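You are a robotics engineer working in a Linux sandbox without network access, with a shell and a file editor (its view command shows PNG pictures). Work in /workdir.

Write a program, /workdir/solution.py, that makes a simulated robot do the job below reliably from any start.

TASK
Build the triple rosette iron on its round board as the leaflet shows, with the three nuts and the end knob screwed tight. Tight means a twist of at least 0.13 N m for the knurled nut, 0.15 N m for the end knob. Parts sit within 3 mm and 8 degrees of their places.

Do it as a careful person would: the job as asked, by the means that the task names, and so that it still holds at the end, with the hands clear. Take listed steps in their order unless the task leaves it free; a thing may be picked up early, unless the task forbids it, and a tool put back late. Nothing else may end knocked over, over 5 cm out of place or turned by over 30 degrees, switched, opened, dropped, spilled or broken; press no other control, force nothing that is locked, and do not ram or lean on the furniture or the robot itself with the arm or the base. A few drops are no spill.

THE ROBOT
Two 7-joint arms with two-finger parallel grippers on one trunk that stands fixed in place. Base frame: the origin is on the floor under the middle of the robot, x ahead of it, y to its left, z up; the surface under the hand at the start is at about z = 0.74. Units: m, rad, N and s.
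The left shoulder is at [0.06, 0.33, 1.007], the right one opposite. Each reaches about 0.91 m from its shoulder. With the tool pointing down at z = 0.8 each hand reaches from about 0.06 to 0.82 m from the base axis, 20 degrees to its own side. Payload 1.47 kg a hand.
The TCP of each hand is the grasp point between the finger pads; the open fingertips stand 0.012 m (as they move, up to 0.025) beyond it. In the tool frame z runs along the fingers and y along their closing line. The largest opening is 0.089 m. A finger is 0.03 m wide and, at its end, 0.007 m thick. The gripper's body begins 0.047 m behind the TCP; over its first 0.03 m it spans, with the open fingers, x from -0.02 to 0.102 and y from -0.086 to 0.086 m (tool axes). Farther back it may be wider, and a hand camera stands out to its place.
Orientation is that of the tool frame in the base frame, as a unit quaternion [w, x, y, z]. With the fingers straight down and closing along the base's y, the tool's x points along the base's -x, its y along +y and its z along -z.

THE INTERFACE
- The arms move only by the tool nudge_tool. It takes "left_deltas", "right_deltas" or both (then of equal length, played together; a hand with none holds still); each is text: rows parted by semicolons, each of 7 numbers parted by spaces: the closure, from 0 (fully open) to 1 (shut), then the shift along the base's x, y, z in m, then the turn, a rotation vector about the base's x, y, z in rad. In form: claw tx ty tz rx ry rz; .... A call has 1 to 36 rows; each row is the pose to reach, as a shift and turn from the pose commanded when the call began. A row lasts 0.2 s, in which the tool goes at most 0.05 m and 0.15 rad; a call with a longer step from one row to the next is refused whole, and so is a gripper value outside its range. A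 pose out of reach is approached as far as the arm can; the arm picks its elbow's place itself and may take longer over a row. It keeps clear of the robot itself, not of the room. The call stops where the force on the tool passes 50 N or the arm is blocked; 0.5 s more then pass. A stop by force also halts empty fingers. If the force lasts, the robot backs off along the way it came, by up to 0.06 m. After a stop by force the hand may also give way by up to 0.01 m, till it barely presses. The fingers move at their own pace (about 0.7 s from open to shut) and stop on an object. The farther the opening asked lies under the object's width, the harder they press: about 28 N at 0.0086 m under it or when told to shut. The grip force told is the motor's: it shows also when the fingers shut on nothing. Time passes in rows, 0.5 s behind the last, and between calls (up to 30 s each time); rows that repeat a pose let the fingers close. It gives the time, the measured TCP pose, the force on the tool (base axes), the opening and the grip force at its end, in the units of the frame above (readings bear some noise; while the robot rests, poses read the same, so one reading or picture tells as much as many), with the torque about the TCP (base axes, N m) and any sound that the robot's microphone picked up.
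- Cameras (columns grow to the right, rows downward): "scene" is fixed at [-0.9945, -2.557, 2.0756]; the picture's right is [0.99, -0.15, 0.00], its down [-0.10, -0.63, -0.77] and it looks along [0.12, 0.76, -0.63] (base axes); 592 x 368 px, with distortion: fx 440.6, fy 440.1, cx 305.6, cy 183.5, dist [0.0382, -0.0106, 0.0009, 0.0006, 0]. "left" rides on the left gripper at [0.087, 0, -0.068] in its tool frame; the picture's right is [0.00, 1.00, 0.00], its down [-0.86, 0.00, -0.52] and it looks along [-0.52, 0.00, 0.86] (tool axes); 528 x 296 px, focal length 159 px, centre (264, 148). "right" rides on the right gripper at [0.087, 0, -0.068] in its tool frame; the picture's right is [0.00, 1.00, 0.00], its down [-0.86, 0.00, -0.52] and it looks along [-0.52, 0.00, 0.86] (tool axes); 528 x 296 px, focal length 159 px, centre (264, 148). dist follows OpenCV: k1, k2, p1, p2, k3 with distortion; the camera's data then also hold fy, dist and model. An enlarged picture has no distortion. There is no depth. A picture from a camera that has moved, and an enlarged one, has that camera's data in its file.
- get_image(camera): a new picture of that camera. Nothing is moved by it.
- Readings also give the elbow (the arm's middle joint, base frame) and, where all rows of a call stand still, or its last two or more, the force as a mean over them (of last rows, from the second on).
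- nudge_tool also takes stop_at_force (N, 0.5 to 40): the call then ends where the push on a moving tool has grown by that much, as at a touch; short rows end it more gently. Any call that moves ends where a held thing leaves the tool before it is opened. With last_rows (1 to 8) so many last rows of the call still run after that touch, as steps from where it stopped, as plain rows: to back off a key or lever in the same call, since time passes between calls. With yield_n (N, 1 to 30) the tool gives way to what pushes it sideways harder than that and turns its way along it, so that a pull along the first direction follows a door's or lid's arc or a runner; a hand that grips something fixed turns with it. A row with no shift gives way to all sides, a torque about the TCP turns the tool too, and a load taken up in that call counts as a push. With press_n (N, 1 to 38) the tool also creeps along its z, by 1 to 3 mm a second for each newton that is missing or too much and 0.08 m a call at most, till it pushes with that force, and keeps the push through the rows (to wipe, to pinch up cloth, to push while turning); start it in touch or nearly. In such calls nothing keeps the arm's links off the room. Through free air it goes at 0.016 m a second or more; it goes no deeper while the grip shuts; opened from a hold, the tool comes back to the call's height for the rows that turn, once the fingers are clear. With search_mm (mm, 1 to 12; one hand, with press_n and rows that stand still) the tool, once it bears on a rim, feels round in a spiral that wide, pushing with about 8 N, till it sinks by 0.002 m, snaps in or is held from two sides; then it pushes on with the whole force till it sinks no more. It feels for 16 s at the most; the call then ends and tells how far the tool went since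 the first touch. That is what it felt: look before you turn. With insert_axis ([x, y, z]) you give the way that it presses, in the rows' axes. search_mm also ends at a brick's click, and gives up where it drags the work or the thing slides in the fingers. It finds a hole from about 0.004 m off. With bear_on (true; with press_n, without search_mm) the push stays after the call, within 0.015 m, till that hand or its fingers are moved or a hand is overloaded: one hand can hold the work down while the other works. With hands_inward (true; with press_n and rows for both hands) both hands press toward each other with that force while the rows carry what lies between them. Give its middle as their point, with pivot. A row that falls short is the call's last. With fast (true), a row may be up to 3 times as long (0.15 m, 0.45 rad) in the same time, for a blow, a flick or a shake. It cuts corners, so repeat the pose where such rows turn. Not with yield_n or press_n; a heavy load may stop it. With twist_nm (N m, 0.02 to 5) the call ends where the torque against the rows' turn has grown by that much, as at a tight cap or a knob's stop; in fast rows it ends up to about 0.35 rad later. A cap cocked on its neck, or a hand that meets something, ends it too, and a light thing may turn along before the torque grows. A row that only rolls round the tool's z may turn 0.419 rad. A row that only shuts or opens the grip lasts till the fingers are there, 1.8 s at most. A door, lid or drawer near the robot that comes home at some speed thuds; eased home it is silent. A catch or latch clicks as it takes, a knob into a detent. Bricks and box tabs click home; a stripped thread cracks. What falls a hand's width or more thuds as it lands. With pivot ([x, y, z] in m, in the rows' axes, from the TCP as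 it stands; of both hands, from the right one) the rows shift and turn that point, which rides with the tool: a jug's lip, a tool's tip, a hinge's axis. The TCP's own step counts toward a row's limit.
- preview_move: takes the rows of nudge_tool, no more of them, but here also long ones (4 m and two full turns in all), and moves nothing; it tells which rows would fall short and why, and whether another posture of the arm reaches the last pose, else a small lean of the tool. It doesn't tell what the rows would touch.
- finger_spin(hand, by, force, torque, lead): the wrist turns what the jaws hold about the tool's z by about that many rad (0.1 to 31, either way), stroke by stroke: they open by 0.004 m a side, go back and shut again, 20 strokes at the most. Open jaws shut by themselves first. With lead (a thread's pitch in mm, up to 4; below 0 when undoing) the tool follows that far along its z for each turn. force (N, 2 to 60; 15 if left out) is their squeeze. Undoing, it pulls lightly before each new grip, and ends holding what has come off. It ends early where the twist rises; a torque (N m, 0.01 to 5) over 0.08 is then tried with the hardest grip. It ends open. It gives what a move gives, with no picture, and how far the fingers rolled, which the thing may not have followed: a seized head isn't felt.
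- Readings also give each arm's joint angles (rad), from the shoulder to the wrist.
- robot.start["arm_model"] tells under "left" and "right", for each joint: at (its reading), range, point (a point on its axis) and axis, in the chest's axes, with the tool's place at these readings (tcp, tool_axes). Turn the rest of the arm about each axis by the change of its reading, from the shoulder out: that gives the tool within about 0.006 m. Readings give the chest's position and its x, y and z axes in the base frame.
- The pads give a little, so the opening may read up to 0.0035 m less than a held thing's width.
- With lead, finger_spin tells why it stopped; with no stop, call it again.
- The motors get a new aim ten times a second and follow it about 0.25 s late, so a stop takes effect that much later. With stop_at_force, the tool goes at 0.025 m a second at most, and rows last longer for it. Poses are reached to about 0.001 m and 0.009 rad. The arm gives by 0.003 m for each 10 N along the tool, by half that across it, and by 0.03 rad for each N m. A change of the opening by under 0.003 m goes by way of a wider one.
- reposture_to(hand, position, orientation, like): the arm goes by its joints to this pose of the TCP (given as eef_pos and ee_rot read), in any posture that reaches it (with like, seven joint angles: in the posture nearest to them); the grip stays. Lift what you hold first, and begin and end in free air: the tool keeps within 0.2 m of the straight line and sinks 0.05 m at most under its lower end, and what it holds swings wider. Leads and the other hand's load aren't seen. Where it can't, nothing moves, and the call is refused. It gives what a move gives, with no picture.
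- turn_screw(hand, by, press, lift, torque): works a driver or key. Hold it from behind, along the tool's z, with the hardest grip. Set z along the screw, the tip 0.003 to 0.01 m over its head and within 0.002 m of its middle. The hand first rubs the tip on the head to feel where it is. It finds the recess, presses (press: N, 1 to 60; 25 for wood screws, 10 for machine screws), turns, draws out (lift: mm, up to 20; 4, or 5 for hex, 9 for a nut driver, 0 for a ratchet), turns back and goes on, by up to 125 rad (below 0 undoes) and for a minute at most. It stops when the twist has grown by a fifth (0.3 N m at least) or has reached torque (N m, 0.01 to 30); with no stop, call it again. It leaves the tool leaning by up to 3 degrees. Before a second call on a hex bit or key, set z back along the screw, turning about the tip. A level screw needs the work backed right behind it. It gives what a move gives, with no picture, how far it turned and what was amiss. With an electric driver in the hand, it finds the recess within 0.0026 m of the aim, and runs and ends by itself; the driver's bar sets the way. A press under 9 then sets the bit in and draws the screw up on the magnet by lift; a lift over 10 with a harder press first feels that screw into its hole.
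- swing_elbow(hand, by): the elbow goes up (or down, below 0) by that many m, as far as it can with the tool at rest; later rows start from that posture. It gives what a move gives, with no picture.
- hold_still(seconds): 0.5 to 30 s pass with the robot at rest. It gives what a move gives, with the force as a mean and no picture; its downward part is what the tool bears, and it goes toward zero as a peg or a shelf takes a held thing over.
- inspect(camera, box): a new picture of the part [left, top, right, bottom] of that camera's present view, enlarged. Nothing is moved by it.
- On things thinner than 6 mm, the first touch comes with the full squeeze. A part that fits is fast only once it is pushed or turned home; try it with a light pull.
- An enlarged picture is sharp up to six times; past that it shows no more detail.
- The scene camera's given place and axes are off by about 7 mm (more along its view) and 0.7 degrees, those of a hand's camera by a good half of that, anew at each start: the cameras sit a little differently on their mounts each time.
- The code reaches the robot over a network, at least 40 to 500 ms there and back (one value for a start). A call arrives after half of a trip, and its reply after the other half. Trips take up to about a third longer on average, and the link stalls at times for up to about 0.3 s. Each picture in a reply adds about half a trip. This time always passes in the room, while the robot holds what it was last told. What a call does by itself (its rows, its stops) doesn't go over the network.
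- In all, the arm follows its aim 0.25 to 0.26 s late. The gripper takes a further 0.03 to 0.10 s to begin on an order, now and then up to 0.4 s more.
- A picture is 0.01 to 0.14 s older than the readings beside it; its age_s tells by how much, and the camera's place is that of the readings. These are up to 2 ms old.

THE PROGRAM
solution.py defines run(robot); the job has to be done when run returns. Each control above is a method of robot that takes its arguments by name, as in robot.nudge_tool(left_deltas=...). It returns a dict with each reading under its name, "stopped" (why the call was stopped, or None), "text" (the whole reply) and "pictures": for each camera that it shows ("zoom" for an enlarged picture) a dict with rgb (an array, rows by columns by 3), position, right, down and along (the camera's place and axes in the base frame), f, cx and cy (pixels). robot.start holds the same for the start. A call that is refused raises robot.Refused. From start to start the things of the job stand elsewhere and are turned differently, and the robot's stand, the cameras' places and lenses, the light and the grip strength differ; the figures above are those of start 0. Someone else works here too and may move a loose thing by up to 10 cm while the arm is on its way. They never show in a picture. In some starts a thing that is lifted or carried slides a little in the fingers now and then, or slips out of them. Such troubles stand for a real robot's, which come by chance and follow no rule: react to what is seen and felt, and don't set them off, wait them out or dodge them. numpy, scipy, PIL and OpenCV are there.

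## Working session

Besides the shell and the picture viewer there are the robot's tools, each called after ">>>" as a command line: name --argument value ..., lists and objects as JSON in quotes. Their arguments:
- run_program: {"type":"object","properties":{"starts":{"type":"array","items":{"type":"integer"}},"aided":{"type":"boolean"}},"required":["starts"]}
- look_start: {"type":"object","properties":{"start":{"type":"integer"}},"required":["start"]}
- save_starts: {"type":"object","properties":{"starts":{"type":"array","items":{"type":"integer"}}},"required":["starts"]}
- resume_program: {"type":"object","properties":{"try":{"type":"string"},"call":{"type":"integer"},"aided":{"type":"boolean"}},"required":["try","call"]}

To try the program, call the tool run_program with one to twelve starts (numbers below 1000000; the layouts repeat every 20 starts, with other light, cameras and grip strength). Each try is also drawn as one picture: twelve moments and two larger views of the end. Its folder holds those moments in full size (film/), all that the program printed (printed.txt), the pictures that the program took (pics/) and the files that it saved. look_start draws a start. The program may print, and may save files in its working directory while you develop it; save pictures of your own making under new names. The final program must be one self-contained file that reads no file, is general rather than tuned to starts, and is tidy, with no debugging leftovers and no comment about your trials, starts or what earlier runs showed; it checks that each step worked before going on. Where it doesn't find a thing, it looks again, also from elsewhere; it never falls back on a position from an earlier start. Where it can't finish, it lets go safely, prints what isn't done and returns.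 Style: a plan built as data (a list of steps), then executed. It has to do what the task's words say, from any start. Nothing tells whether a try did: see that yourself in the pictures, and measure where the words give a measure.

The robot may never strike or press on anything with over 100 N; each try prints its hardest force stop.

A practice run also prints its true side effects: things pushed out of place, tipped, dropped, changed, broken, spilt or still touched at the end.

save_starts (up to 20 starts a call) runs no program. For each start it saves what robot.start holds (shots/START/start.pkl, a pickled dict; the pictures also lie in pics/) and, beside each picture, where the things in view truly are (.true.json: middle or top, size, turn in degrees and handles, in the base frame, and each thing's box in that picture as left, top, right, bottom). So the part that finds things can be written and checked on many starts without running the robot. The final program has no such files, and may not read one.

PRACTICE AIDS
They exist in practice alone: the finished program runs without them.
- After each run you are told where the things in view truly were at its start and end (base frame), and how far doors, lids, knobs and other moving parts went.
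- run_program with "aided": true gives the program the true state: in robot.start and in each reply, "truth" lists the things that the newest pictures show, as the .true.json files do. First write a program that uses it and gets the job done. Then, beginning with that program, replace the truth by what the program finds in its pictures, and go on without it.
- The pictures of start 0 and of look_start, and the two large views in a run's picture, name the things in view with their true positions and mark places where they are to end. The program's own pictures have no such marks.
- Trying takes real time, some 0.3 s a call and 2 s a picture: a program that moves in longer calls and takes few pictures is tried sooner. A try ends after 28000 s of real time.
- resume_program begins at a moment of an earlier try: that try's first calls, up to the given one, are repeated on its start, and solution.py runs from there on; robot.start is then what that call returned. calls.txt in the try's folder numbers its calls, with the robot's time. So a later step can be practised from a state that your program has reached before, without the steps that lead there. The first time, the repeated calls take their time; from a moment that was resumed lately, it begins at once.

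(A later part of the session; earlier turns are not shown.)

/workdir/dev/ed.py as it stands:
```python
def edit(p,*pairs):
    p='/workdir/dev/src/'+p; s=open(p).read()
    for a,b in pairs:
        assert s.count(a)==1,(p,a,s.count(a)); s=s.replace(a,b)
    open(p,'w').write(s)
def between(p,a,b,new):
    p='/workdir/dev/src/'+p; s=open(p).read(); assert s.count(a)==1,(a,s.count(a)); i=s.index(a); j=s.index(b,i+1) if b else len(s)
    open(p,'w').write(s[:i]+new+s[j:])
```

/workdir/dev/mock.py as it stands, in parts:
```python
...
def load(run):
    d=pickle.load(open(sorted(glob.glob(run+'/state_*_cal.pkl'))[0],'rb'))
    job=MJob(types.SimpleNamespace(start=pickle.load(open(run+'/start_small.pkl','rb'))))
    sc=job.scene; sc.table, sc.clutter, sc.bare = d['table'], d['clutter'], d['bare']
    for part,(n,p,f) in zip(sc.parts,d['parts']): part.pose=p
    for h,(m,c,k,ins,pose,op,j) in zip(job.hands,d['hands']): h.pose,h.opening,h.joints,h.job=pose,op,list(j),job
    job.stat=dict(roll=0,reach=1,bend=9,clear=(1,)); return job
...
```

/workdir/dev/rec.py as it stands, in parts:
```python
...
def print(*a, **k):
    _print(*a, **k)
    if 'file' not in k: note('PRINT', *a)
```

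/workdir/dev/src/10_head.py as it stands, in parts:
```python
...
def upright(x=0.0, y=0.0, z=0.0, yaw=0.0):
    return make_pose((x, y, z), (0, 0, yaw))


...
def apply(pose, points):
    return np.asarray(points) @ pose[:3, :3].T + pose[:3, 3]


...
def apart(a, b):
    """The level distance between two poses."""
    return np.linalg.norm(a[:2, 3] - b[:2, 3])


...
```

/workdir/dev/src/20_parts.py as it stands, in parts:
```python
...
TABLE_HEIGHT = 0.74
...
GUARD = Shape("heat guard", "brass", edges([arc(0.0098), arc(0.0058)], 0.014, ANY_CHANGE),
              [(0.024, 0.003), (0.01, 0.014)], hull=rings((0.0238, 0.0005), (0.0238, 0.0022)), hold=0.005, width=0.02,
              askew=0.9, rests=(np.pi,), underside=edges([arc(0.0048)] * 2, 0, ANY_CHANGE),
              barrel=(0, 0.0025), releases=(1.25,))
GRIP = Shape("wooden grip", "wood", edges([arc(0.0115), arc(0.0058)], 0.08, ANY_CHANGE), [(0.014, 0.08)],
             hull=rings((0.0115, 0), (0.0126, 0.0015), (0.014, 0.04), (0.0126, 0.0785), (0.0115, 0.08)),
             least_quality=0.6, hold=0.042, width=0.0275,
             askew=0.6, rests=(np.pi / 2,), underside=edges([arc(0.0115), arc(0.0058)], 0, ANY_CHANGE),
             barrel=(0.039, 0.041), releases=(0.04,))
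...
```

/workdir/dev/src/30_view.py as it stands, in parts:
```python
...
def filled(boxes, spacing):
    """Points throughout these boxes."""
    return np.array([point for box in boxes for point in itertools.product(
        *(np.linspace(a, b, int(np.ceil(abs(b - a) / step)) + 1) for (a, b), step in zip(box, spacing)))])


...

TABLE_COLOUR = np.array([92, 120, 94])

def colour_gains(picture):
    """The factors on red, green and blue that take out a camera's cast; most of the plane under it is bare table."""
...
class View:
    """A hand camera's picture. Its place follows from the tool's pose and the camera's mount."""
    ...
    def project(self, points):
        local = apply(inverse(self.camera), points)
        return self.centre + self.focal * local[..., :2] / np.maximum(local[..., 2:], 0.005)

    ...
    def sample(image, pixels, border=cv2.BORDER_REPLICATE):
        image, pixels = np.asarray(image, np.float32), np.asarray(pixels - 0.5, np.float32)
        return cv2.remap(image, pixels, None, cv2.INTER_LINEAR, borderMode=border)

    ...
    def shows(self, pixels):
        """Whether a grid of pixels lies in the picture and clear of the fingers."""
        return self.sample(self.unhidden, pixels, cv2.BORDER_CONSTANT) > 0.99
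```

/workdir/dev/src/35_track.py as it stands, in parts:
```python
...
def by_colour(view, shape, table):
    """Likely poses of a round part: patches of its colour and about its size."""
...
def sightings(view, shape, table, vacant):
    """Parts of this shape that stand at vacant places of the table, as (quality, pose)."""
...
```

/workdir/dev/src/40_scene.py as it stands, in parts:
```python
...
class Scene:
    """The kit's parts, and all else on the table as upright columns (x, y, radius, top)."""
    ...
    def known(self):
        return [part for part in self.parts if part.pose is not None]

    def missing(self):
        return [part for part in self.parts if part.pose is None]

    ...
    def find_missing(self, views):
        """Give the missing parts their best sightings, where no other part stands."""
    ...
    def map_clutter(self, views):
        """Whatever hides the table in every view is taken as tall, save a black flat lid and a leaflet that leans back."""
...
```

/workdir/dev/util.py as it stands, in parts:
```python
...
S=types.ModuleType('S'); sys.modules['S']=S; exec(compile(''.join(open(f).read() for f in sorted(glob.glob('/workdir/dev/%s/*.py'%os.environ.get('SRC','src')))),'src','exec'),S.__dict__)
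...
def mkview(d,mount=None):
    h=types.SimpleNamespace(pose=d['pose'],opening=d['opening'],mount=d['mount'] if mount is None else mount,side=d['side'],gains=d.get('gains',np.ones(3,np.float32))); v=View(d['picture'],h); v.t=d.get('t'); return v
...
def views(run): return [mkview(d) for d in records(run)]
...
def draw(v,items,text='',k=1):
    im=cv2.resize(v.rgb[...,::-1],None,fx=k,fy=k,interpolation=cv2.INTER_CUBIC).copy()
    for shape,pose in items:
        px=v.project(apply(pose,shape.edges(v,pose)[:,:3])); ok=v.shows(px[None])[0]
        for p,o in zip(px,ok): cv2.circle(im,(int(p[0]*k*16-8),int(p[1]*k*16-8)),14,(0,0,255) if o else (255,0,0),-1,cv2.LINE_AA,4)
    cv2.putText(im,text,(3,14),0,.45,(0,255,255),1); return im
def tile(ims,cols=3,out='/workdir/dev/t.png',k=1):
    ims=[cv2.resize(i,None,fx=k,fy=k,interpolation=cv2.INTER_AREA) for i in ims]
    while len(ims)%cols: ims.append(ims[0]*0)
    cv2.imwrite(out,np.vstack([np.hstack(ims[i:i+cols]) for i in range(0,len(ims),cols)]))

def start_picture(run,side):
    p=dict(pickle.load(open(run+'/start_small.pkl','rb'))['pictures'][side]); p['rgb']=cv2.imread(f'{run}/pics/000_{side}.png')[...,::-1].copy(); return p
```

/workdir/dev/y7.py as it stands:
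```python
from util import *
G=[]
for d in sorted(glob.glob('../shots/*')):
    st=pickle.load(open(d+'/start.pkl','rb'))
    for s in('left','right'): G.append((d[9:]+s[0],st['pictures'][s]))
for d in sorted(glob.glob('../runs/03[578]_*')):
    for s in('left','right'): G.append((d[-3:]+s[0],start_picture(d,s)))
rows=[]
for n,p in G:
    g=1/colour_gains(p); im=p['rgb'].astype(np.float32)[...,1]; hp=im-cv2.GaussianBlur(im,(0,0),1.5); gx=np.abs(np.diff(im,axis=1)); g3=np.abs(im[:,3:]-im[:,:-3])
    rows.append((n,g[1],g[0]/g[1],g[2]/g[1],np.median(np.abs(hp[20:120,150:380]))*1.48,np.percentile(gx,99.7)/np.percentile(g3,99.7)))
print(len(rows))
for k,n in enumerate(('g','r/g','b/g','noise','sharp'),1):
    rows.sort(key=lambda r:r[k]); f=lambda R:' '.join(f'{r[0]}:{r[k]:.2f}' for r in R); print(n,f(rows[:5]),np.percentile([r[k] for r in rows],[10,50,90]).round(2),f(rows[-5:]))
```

View /workdir/dev/t.png

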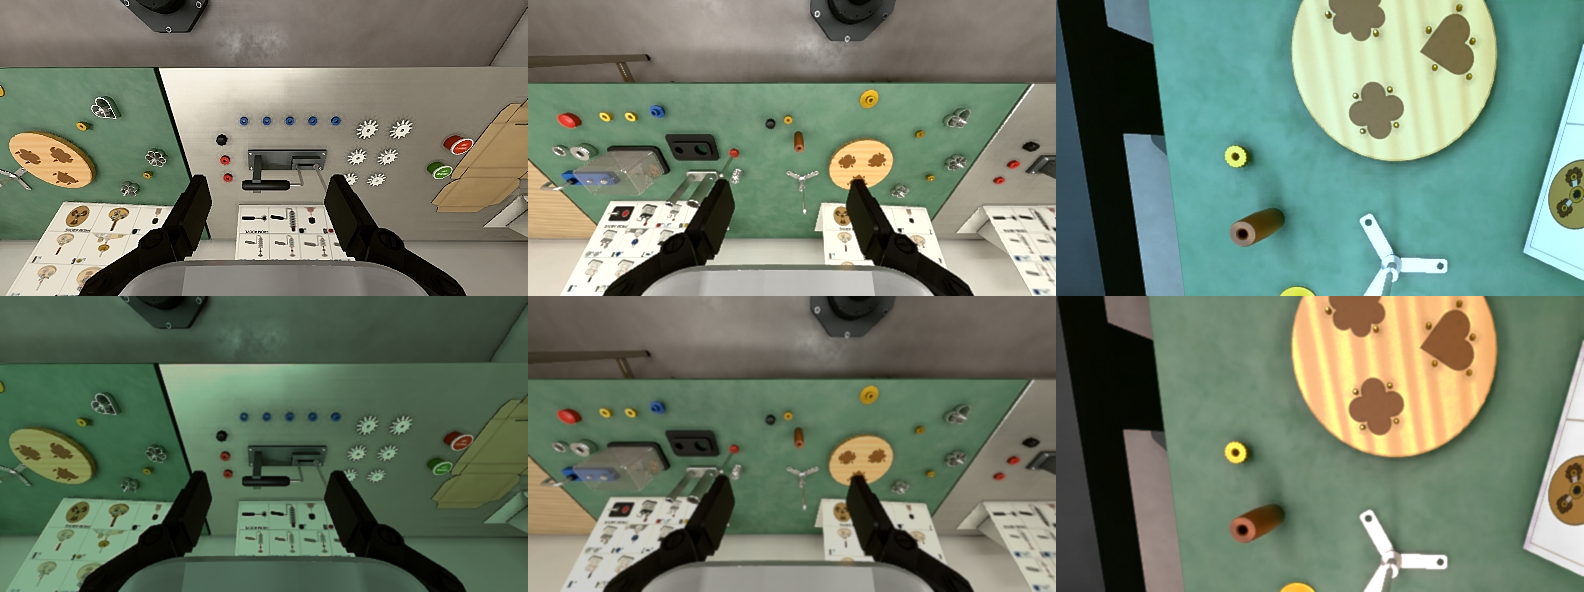

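```bash
cd /workdir/dev; python - <<'E'
from ed import *
between('30_view.py','def colour_gains','class View','''def colour_gains(picture):
    """The factors on red, green and blue that take out a camera's cast, from the greenest large area of the table."""
    plane = filled([((0.36, 0.72), (-0.4, 0.3), (TABLE_HEIGHT, TABLE_HEIGHT))], [0.005] * 3)
    local = (plane - picture["position"]) @ np.transpose([picture[axis] for axis in ("right", "down", "along")])
    pixels = (picture["cx"], picture["cy"]) + picture["f"] * local[:, :2] / local[:, 2:]
    tones = np.log(View.sample(cv2.blur(np.asarray(picture["rgb"]), (3, 3)), pixels[None])[0] + 1)
    tints = tones - tones.mean(1, keepdims=True)
    areas = KDTree(tints).query_ball_point(tints[::20], 0.08)
    greenness = tints[::20, 1] - np.percentile(tints[:, 1], 5)
    table = max(zip(areas, greenness), key=lambda pair: len(pair[0]) * pair[1] ** 3)[0]
    return (TABLE_COLOUR / np.exp(np.median(tones[table], 0))).astype(np.float32)


''')
E
python y7.py | head -4; cat > y9.py <<'E'
from util import *
A=[];B=[];C=[]
for d in sorted(glob.glob('../runs/03[578]_*')):
    R=[]
    with open(d+'/views.pkl','rb') as f:
        for _ in range(45): R.append(pickle.load(f))
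    for s in('left','right'):
        c=[np.median(v.rgb[v.bare],0)/TABLE_COLOUR for v in (mkview(r) for r in R if r['side']==s) if v.bare.mean()>0.2]
        f=lambda g: np.log([g[1],g[0]/g[1],g[2]/g[1]])
        A.append(f(1/colour_gains(start_picture(d,s)))); B.append(np.median([f(x) for x in c],0)); C.append(np.std([f(x) for x in c],0))
A,B,C=map(np.array,(A,B,C)); print('mean',A.mean(0),B.mean(0)); print('std',A.std(0),B.std(0),'diff',(A-B).std(0),'max',np.abs(A-B-(A-B).mean(0)).max(0),'within',C.mean(0))
k=np.abs(B[:,1]).argmax(); print(A[k],B[k]); print('range B',B.min(0),B.max(0))
E
python y9.py
```

```text
144
g 333l:0.72 8l:0.72 422l:0.74 1011l:0.75 1019r:0.77 [0.84 0.98 1.08] 431r:1.15 333r:1.17 1008r:1.20 334r:1.22 1009l:1.24
r/g 431r:0.68 1r:0.87 17r:0.88 422l:0.89 415r:0.89 [0.92 0.98 1.04] 333l:1.06 330l:1.07 10l:1.09 425r:1.09 420l:1.13
b/g 7r:0.87 425r:0.87 336l:0.88 1000r:0.88 15r:0.88 [0.91 0.97 1.03] 337l:1.05 1007l:1.05 0l:1.06 329l:1.06 431r:1.14
mean [-0.034 -0.024 -0.025] [-0.046  0.008 -0.007]
std [0.102 0.066 0.05 ] [0.118 0.06  0.053] diff [0.083 0.024 0.024] max [0.228 0.065 0.069] within [0.092 0.024 0.025]
[ 0.142 -0.378  0.127] [ 0.161 -0.316  0.182]
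range B [-0.47  -0.316 -0.134] [0.23  0.154 0.182]
```

```bash
cd /workdir/dev; python - <<'E'
from ed import *
edit('30_view.py',('[92, 120, 94]','[88, 118, 91]'),
('''    return (TABLE_COLOUR / np.exp(np.median(tones[table], 0))).astype(np.float32)
''','''    cast = np.median(tones[table], 0) - np.log(TABLE_COLOUR)
    return np.exp(cast.mean() / 2 - cast).astype(np.float32)
'''),
('''"""The factors on red, green and blue that take out a camera's cast, from the greenest large area of the table."""''',
 '''"""Factors on red, green and blue that undo a camera's cast and half its brightness, judged by the green table."""'''))
E
cat > y10.py <<'E'
"""survey detection under synthetic camera faults"""
from util import *
import time
S.note=lambda *a: None
COND={'base':((1,1,1),0,0),'cyan':((0.72,1.08,1.3),0,0),'red':((1.35,0.95,0.75),0,0),'magenta':((1.2,0.85,1.15),0,0),'yellow':((1.05,1.1,0.7),0,0),
      'dark':((0.55,)*3,0,1.5),'bright':((1.45,)*3,0,0),'blur':((1,1,1),1.1,0),'noise':((1,1,1),0,6)}
rng=np.random.default_rng(0)
def spoil(p,c):
    g,b,n=COND[c]; im=p['rgb']*np.array(g,np.float32)
    if b: im=cv2.GaussianBlur(im,(0,0),b)
    return dict(p,rgb=(im+n*rng.standard_normal(im.shape)).clip(0,255).astype(np.uint8))
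if __name__=='__main__':
  names=sys.argv[2:] or list(COND)[1:]
  for k,d in enumerate(sorted(glob.glob('../runs/03[78]_*'))):
    if k%2!=int(sys.argv[1]): continue
    with open(d+'/views.pkl','rb') as f: R=[pickle.load(f) for _ in range(14)]
    ref=None; out=[]; t0=time.time()
    for c in dict.fromkeys(('base',names[k%len(names)],names[(k//2+3)%len(names)])):
        if d.endswith('431') and c!='base': continue
        G={s:colour_gains(spoil(start_picture(d,s),c)) for s in('left','right')}
        V=[mkview(dict(r,picture=spoil(r['picture'],c),gains=G[r['side']])) for r in R]
        sc=Scene(0.74); sc.find_missing(V); sc.map_clutter(V); ref=ref or sc
        wrong=[p.shape.name for p in sc.known() if not any(q.shape is p.shape and apart(p.pose,q.pose)<0.012 for q in ref.known())]
        out.append(f"{c}:{[p.shape.name for p in sc.missing()] or 'ok'}{wrong or ''} {len(sc.clutter)}")
    print(d[-3:],' | '.join(out),f'{time.time()-t0:.0f}s',flush=True)
E
(timeout 500 python y10.py 0 > a0.txt 2>&1 & timeout 500 python y10.py 1 > a1.txt 2>&1; wait); cat a0.txt a1.txt
```

```text
412 base:ok 2089 | cyan:ok 2148 | yellow:ok 2091 75s
414 base:ok 1918 | magenta:ok 1921 | dark:ok 1920 87s
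416 base:ok 1380 | dark:ok 1383 | bright:ok 1380 64s
418 base:ok 1750 | blur:['wooden grip'] 1758 48s
420 base:ok 1951 | cyan:ok 1963 | noise:ok 1923 83s
422 base:ok 1810 | magenta:ok 1817 | cyan:ok 1806 113s
413 base:ok 1559 | red:ok 1560 | yellow:ok 1564 62s
415 base:ok 1567 | yellow:ok 1567 | dark:ok 1569 84s
417 base:ok 1635 | bright:['heat guard'] 1662 45s
419 base:ok 1572 | noise:ok 1552 | blur:ok 1575 66s
421 base:ok 1147 | red:ok 1147 | noise:ok 1141 64s
423 base:ok 1893 | yellow:ok 1893 | cyan:ok 1892 81s
425 base:ok 1553 | bright:ok 1557 | red:ok 1559 83s
```

```bash
cd /workdir/dev; cat > y11.py <<'E'
from y10 import *
ims=[]
for run,c,shape,xy in(('037_start417','bright',GUARD,(0.461,-0.26)),('037_start418','blur',GRIP,(0.499,-0.274)),('037_start418','base',GRIP,(0.499,-0.274))):
    d='../runs/'+run
    with open(d+'/views.pkl','rb') as f: R=[pickle.load(f) for _ in range(14)]
    G={s:colour_gains(spoil(start_picture(d,s),c)) for s in('left','right')}; P=upright(*xy,0.74); n=0
    for i,r in enumerate(R):
        v=mkview(dict(r,picture=spoil(r['picture'],c),gains=G[r['side']])); px=v.project(apply(P,[(0,0,0.01)]))
        if not v.shows(px[None]).all(): continue
        near=lambda s,p: apart(p,P)<0.03
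        m=np.zeros(v.bare.shape,np.uint8); cv2.fillConvexPoly(m,cv2.convexHull(v.project(apply(P,shape.points)).astype(np.int32)),1); m=m>0
        print(c,i,len([x for x in by_colour(v,shape,0.74) if near(0,x)]),[round(q,2) for q,p in sightings(v,shape,0.74,near)],'warm %.2f hue %.2f'%(v.warm[m].mean(),np.median(v.hue[m&v.warm])),np.median(v.rgb[m],0))
        if n<3 and c!='base': ims.append(draw(v,[],str(i))); n+=1
tile(ims[:6],3)
E
python y11.py 2>&1 | grep -v -i warn
```

```text
bright 6 1 [np.float64(0.62)] warm 0.78 hue 1.00 [255. 255. 136.]
bright 7 0 [] warm 0.69 hue 1.00 [255. 255. 159.]
bright 8 0 [] warm 0.23 hue 0.98 [255. 255. 239.]
blur 8 1 [np.float64(0.43)] warm 0.85 hue 0.32 [93.5 72.  54.5]
blur 9 1 [np.float64(0.56)] warm 0.86 hue 0.32 [95. 72. 55.]
base 8 1 [np.float64(0.72)] warm 0.86 hue 0.32 [96. 74. 58.]
base 9 1 [np.float64(0.72)] warm 0.87 hue 0.32 [99. 73. 58.]
```

```bash
cd /workdir; ls; ls dev dev/src; wc -l dev/src/*.py
```

```text
dev
pics
runs
shots
solution.py
start0
dev:
a0.txt
a1.txt
b0.txt
b1.txt
base.py
build.py
c1.py
c2.py
c3.py
cal4.npy
cases.py
chk_survey.py
col.pkl
col2.pkl
d1.py
e1.py
ed.py
final.py
fit0.py
fit1.py
fit2.py
fit3.py
fit4.py
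fit5.py
g1.py
g1a.txt
g1b.txt
g2.py
g3.py
g4.py
g5.py
g6.py
g7.py
g8.py
jr.py
k1.py
k10.py
k11.py
k12.py
k13.py
k14.py
k15.py
k2.py
k3.py
k4.py
k5.py
k6.py
k7.py
k8.py
k9.py
m0.png
m1.png
m1.py
m101.png
m108.png
m118.png
m2.png
m2.py
m3.png
m3.py
m4.py
m5.py
m6.py
m7.py
m8.py
m9.py
maps.py
margins.py
mkset.py
mock.py
mont.py
p0.txt
p1.py
prof.py
pv.py
rec.py
remap.py
set035.pkl
sl.py
solution_036.py
src
src_bak1
src_bak10
src_bak11
src_bak12
src_bak2
src_bak3
src_bak4
src_bak5
src_bak6
src_bak7
src_bak8
src_bak9
sum4.py
sum6.py
t.png
t1.py
t2.png
t2.py
test_detect.py
test_scene.py
tile.py
truepose.pkl
tx.py
util.py
v1.py
v10.py
v11.py
v12.py
v13.py
v14.py
v15.py
v16.py
v17.py
v18.py
v19.py
v2.py
v20.py
v3.py
v4.py
v5.py
v6.py
v7.py
v8.py
v9.py
w1.py
w2.py
w3.py
w4.py
w5.py
x1.py
x2.py
x3.py
x4.py
x5.py
x6.py
x7.py
x8.py
x9.py
y1.py
y10.py
y11.py
y2.py
y3.py
y4.py
y5.py
y6.py
y7.py
y8.py
y9.py

dev/src:
10_head.py
20_parts.py
30_view.py
35_track.py
37_locate.py
40_scene.py
50_hand.py
55_strokes.py
60_bench.py
70_job.py
   108 dev/src/10_head.py
   214 dev/src/20_parts.py
   117 dev/src/30_view.py
   193 dev/src/35_track.py
    93 dev/src/37_locate.py
   183 dev/src/40_scene.py
   249 dev/src/50_hand.py
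    55 dev/src/55_strokes.py
   238 dev/src/60_bench.py
   490 dev/src/70_job.py
  1940 total
```

```bash
cd /workdir/dev; cat src/40_scene.py; cat final.py ed.py
```

```text
# ------------------------------------------------------------------ the scene

KIT = [BOARD, HEART, FLOWER, CLOVER, STEM, NUT, NUT, NUT, GUARD, GRIP, KNOB]
KIT_RANGE = 0.58  # things farther from the board belong to other work
CELL = 0.01
LEAST_MASS = 0.004


class Part:
    """A part of the kit: its pose where it was last seen, if it is known, and its seat once it is on the board."""

    def __init__(self, shape):
        self.shape, self.pose, self.seat = shape, None, None
        self.seen_in, self.last_place = None, None

    def lose(self):
        self.pose, self.last_place = None, self.pose[:3, 3]

    @property
    def lost(self):
        return self.pose is None and self.last_place is not None

    def columns(self):
        pillars = np.array(self.shape.pillars)
        tops = apply(self.pose, pillars[:, [0, 1, 3]])
        return np.column_stack([tops[:, :2], pillars[:, 2], tops[:, 2] + pillars[:, 2] * np.sin(tilt_of(self.pose))])


class Scene:
    """The kit's parts, and all else on the table as upright columns (x, y, radius, top)."""

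    def __init__(self, table):
        self.table, self.parts = table, [Part(shape) for shape in KIT]
        self.board = self.parts[0]
        self.clutter, self.bare = np.zeros((0, 4)), np.zeros((0, 2))

    def known(self):
        return [part for part in self.parts if part.pose is not None]

    def missing(self):
        return [part for part in self.parts if part.pose is None]

    def fitted(self):
        return [part for part in self.parts if part.seat is not None]

    def set_board(self, pose):
        self.board.pose = pose
        for part in self.fitted():
            part.pose = pose @ part.seat

    def over_board(self, pose):
        return apart(pose, self.board.pose) < BOARD_RADIUS

    def as_seen(self, shape, pose):
        """The shape as it shows at that place: warmth tells a part from the table, but not from the board."""
        shape = copy.copy(shape)
        if shape.outline == WARMTH_FALLS and self.over_board(pose):
            shape.outline = ANY_CHANGE
        return shape

    def vacant(self, shape, pose):
        """Whether a part of the kit may stand here: around the board, and not where it or another one is known."""
        if self.board.pose is not None and apart(pose, self.board.pose) > KIT_RANGE:
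            return False
        return all(apart(pose, part.pose) > (0.03 if part.shape is shape else 0.75 * max(shape.radius, part.shape.radius))
                   for part in self.known())

    def find_missing(self, views):
        """Give the missing parts their best sightings, where no other part stands."""
        for shape in dict.fromkeys(part.shape for part in self.missing()):
            found = [(quality, pose, view) for view in views for quality, pose in sightings(view, shape, self.table, self.vacant)]
            for quality, pose, view in sorted(found, key=lambda item: -item[0]):
                wanted = [part for part in self.missing() if part.shape is shape]
                if wanted and self.vacant(shape, pose) and quality > shape.least_quality:
                    wanted[0].pose, wanted[0].seen_in = pose, view

    def surface(self, places):
        """The height of the table or of the kit's parts at these places."""
        heights = np.full(places.shape[:-1], self.table)
        for x, y, radius, top in np.vstack([part.columns() for part in self.known()]):
            heights = np.maximum(heights, top * (np.linalg.norm(places - (x, y), axis=-1) < radius))
        return heights

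    def on_clutter(self, places):
        return KDTree(self.clutter[:, :2]).query(places)[0] < CELL

    def traces(self, views, kind, low, high):
        """The points between these bounds at which the views show most of this kind's material that is unexplained."""
        grid, volume = consensus(views, kind, self, low, high, 4 * MM)
        places = grid[:, :, 0, :2]
        volume[KDTree(self.bare).query(places)[0] > 0.06] = 0
        volume[np.linalg.norm(places - self.board.pose[:2, 3], axis=2) > KIT_RANGE] = 0
        volume[self.on_clutter(places)] *= 0.2
        mass = ndimage.gaussian_filter(volume, 0.5 * kind.size / (4 * MM), mode="constant")
        for _ in range(6):
            point = grid[np.unravel_index(mass.argmax(), mass.shape)]
            note("trace", point, mass.max())
            if mass.max() > LEAST_MASS * (1 if kind.hull is None else 8):
                yield point
            mass[np.linalg.norm(places - point[:2], axis=2) < kind.radius + 0.02] = 0

    def identify(self, part, views, centre, share, hints=()):
        """If a lost part shows about this point with that share of its usual quality, note how it lies; gives the share."""
        kind = part.shape.kind
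        pose, quality = locate(views, kind, self, centre, hints)
        note("locate", views[0].index, kind.name, quality, round(np.arccos(pose[2, 2]), 2), pose[:3, 3], centre)
        if quality < share * kind.least_quality:
            return 0.0
        yaw, tilt, spin = Rotation.from_matrix(pose[:3, :3]).as_euler("ZYZ")
        tilt = next((rest for rest in (0, *kind.rests) if abs(rest - tilt) * kind.radius < 1.5 * MM), tilt)
        pivot = upright(z=kind.points[:, 2].mean())
        pose = upright(*(pose @ pivot)[:3, 3], yaw) @ make_pose(rotvec=(0, tilt, 0)) @ upright(yaw=spin) @ inverse(pivot)
        part.shape = kind if tilt < kind.askew else kind.tilted(tilt, spin)
        part.pose = pose @ inverse(part.shape.rest)
        if abs(part.pose[2, 3] - self.table) < 0.003 and tilt == part.shape.tilt:
            part.pose[2, 3] = self.table
        return quality / kind.least_quality

    def forget_clutter(self, part):
        """Clutter that was taken to be where a part stands was the part itself."""
        if self.on_clutter(part.pose[:2, 3]):
            distances = np.linalg.norm(self.clutter[:, :2] - part.pose[:2, 3], axis=1)
            self.clutter = self.clutter[distances > part.shape.radius + 2 * CELL]

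    def map_clutter(self, views):
        """Whatever hides the table in every view is taken as tall, save a black flat lid and a leaflet that leans back."""
        x, y = np.meshgrid(np.arange(0.1, 1.1, CELL / 2), np.arange(-0.8, 0.6, CELL / 2), indexing="ij")
        seen, green, bare, dark = np.zeros((4, *x.shape), bool)
        for view in views:
            kit = np.zeros(view.bare.shape, np.float32)
            for part in self.known():
                for radius, top in part.shape.body:
                    rim = [(*point, z) for point in arc(radius + 0.008) for z in (0, top + 0.005)]
                    cv2.fillConvexPoly(kit, cv2.convexHull(view.project(apply(part.pose, rim)).astype(np.int32)), 1)
            pixels = view.project(np.dstack([x, y, np.full_like(x, self.table)]))
            shown = view.shows(pixels)
            seen |= shown
            green |= shown & (view.sample(view.bare, pixels) > 0.5)
            dark |= shown & (view.sample(view.dark, pixels) > 0.5)
            bare |= green | shown & (view.sample(kit, pixels) > 0.5)
        labels, _ = ndimage.label(ndimage.binary_opening(green, iterations=2))
        top = labels == np.bincount(labels[labels > 0], minlength=2).argmax()
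        outline = cv2.boxPoints(cv2.minAreaRect(np.argwhere(top)[:, ::-1].astype(np.int32))).round().astype(np.int32)
        inside = ndimage.binary_erosion(cv2.fillConvexPoly(np.zeros(x.shape, np.uint8), outline, 1), iterations=4)
        labels, count = ndimage.label(ndimage.binary_opening(inside & seen & ~bare))
        heights = np.where(labels > 0, 0.135, 0)
        for label in range(1, count + 1):
            patch = labels == label
            if patch.sum() * (CELL / 2) ** 2 > 0.006 and dark[patch].mean() > 0.85:
                heights[patch] = 0.03
            elif np.ptp(y[patch]) > 0.2:
                front = ndimage.minimum_filter1d(np.where(patch, x, 9).min(0), 13)
                heights[patch] = np.clip(0.04 + 2.6 * (x - front), 0, 0.275)[patch]
        heights = ndimage.maximum_filter(heights, 2)[::2, ::2]
        cells = np.dstack([x, y])[::2, ::2]
        self.clutter = np.column_stack([cells[heights > 0], np.full((heights > 0).sum(), 0.6 * CELL),
                                        self.table + heights[heights > 0]])
        self.bare = cells[ndimage.binary_erosion(inside & bare, iterations=8)[::2, ::2]]

    def columns(self, points, without):
        columns = np.vstack([self.clutter] + [part.columns() for part in self.known() if part not in without])
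        beyond = np.maximum(points[:, :2].min(0) - columns[:, :2], columns[:, :2] - points[:, :2].max(0)).max(1)
        columns = columns[beyond < columns[:, 2] + 0.05]
        return cdist(points[:, :2], columns[:, :2]) - columns[:, 2], columns[:, 3] - points[:, 2:]

    def clearance(self, points, without=()):
        """How far the points keep from the obstacles, up to 0.05."""
        beside, under = self.columns(points, without)
        return np.maximum(beside, -under).min(initial=0.05)

    def free_spots(self, part):
        """Places on the table with room for this part, the open ones near the board first."""
        spots = self.bare[(np.rint(self.bare / CELL) % 3 == 0).all(1)]
        beside, _ = self.columns(np.column_stack([spots, np.zeros(len(spots))]), [part])
        room = beside.min(1) - part.shape.radius
        order = np.argsort(0.2 * np.linalg.norm(spots - self.board.pose[:2, 3], axis=1) - room.clip(0, 0.08))
        return spots[order][room[order] > 0.03]

    def lift_needed(self, points, margin, without=()):
        """How far the points must rise to keep that margin."""
        beside, under = self.columns(points, without)
        return max((under + margin)[beside < margin].max(initial=0), self.table + margin - points[:, 2].min())
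"""src without the dev notes -> solution.py"""
import glob,re
src=''.join(open(f).read() for f in sorted(glob.glob('/workdir/dev/src/*.py')))
src=''.join(l for l in src.splitlines(True) if not re.match(r'\s*note\(',l))
assert 'note(' not in src and '_truth' not in src and '.index' not in src
src=re.sub(r'\n+(# -{20,})',r'\n\n\n\1',src)
open('/workdir/solution.py','w').write(src); compile(src,'s','exec')
print(len(src.splitlines()),'lines; longest',max(map(len,src.splitlines())))
def edit(p,*pairs):
    p='/workdir/dev/src/'+p; s=open(p).read()
    for a,b in pairs:
        assert s.count(a)==1,(p,a,s.count(a)); s=s.replace(a,b)
    open(p,'w').write(s)
def between(p,a,b,new):
    p='/workdir/dev/src/'+p; s=open(p).read(); assert s.count(a)==1,(a,s.count(a)); i=s.index(a); j=s.index(b,i+1) if b else len(s)
    open(p,'w').write(s[:i]+new+s[j:])
```

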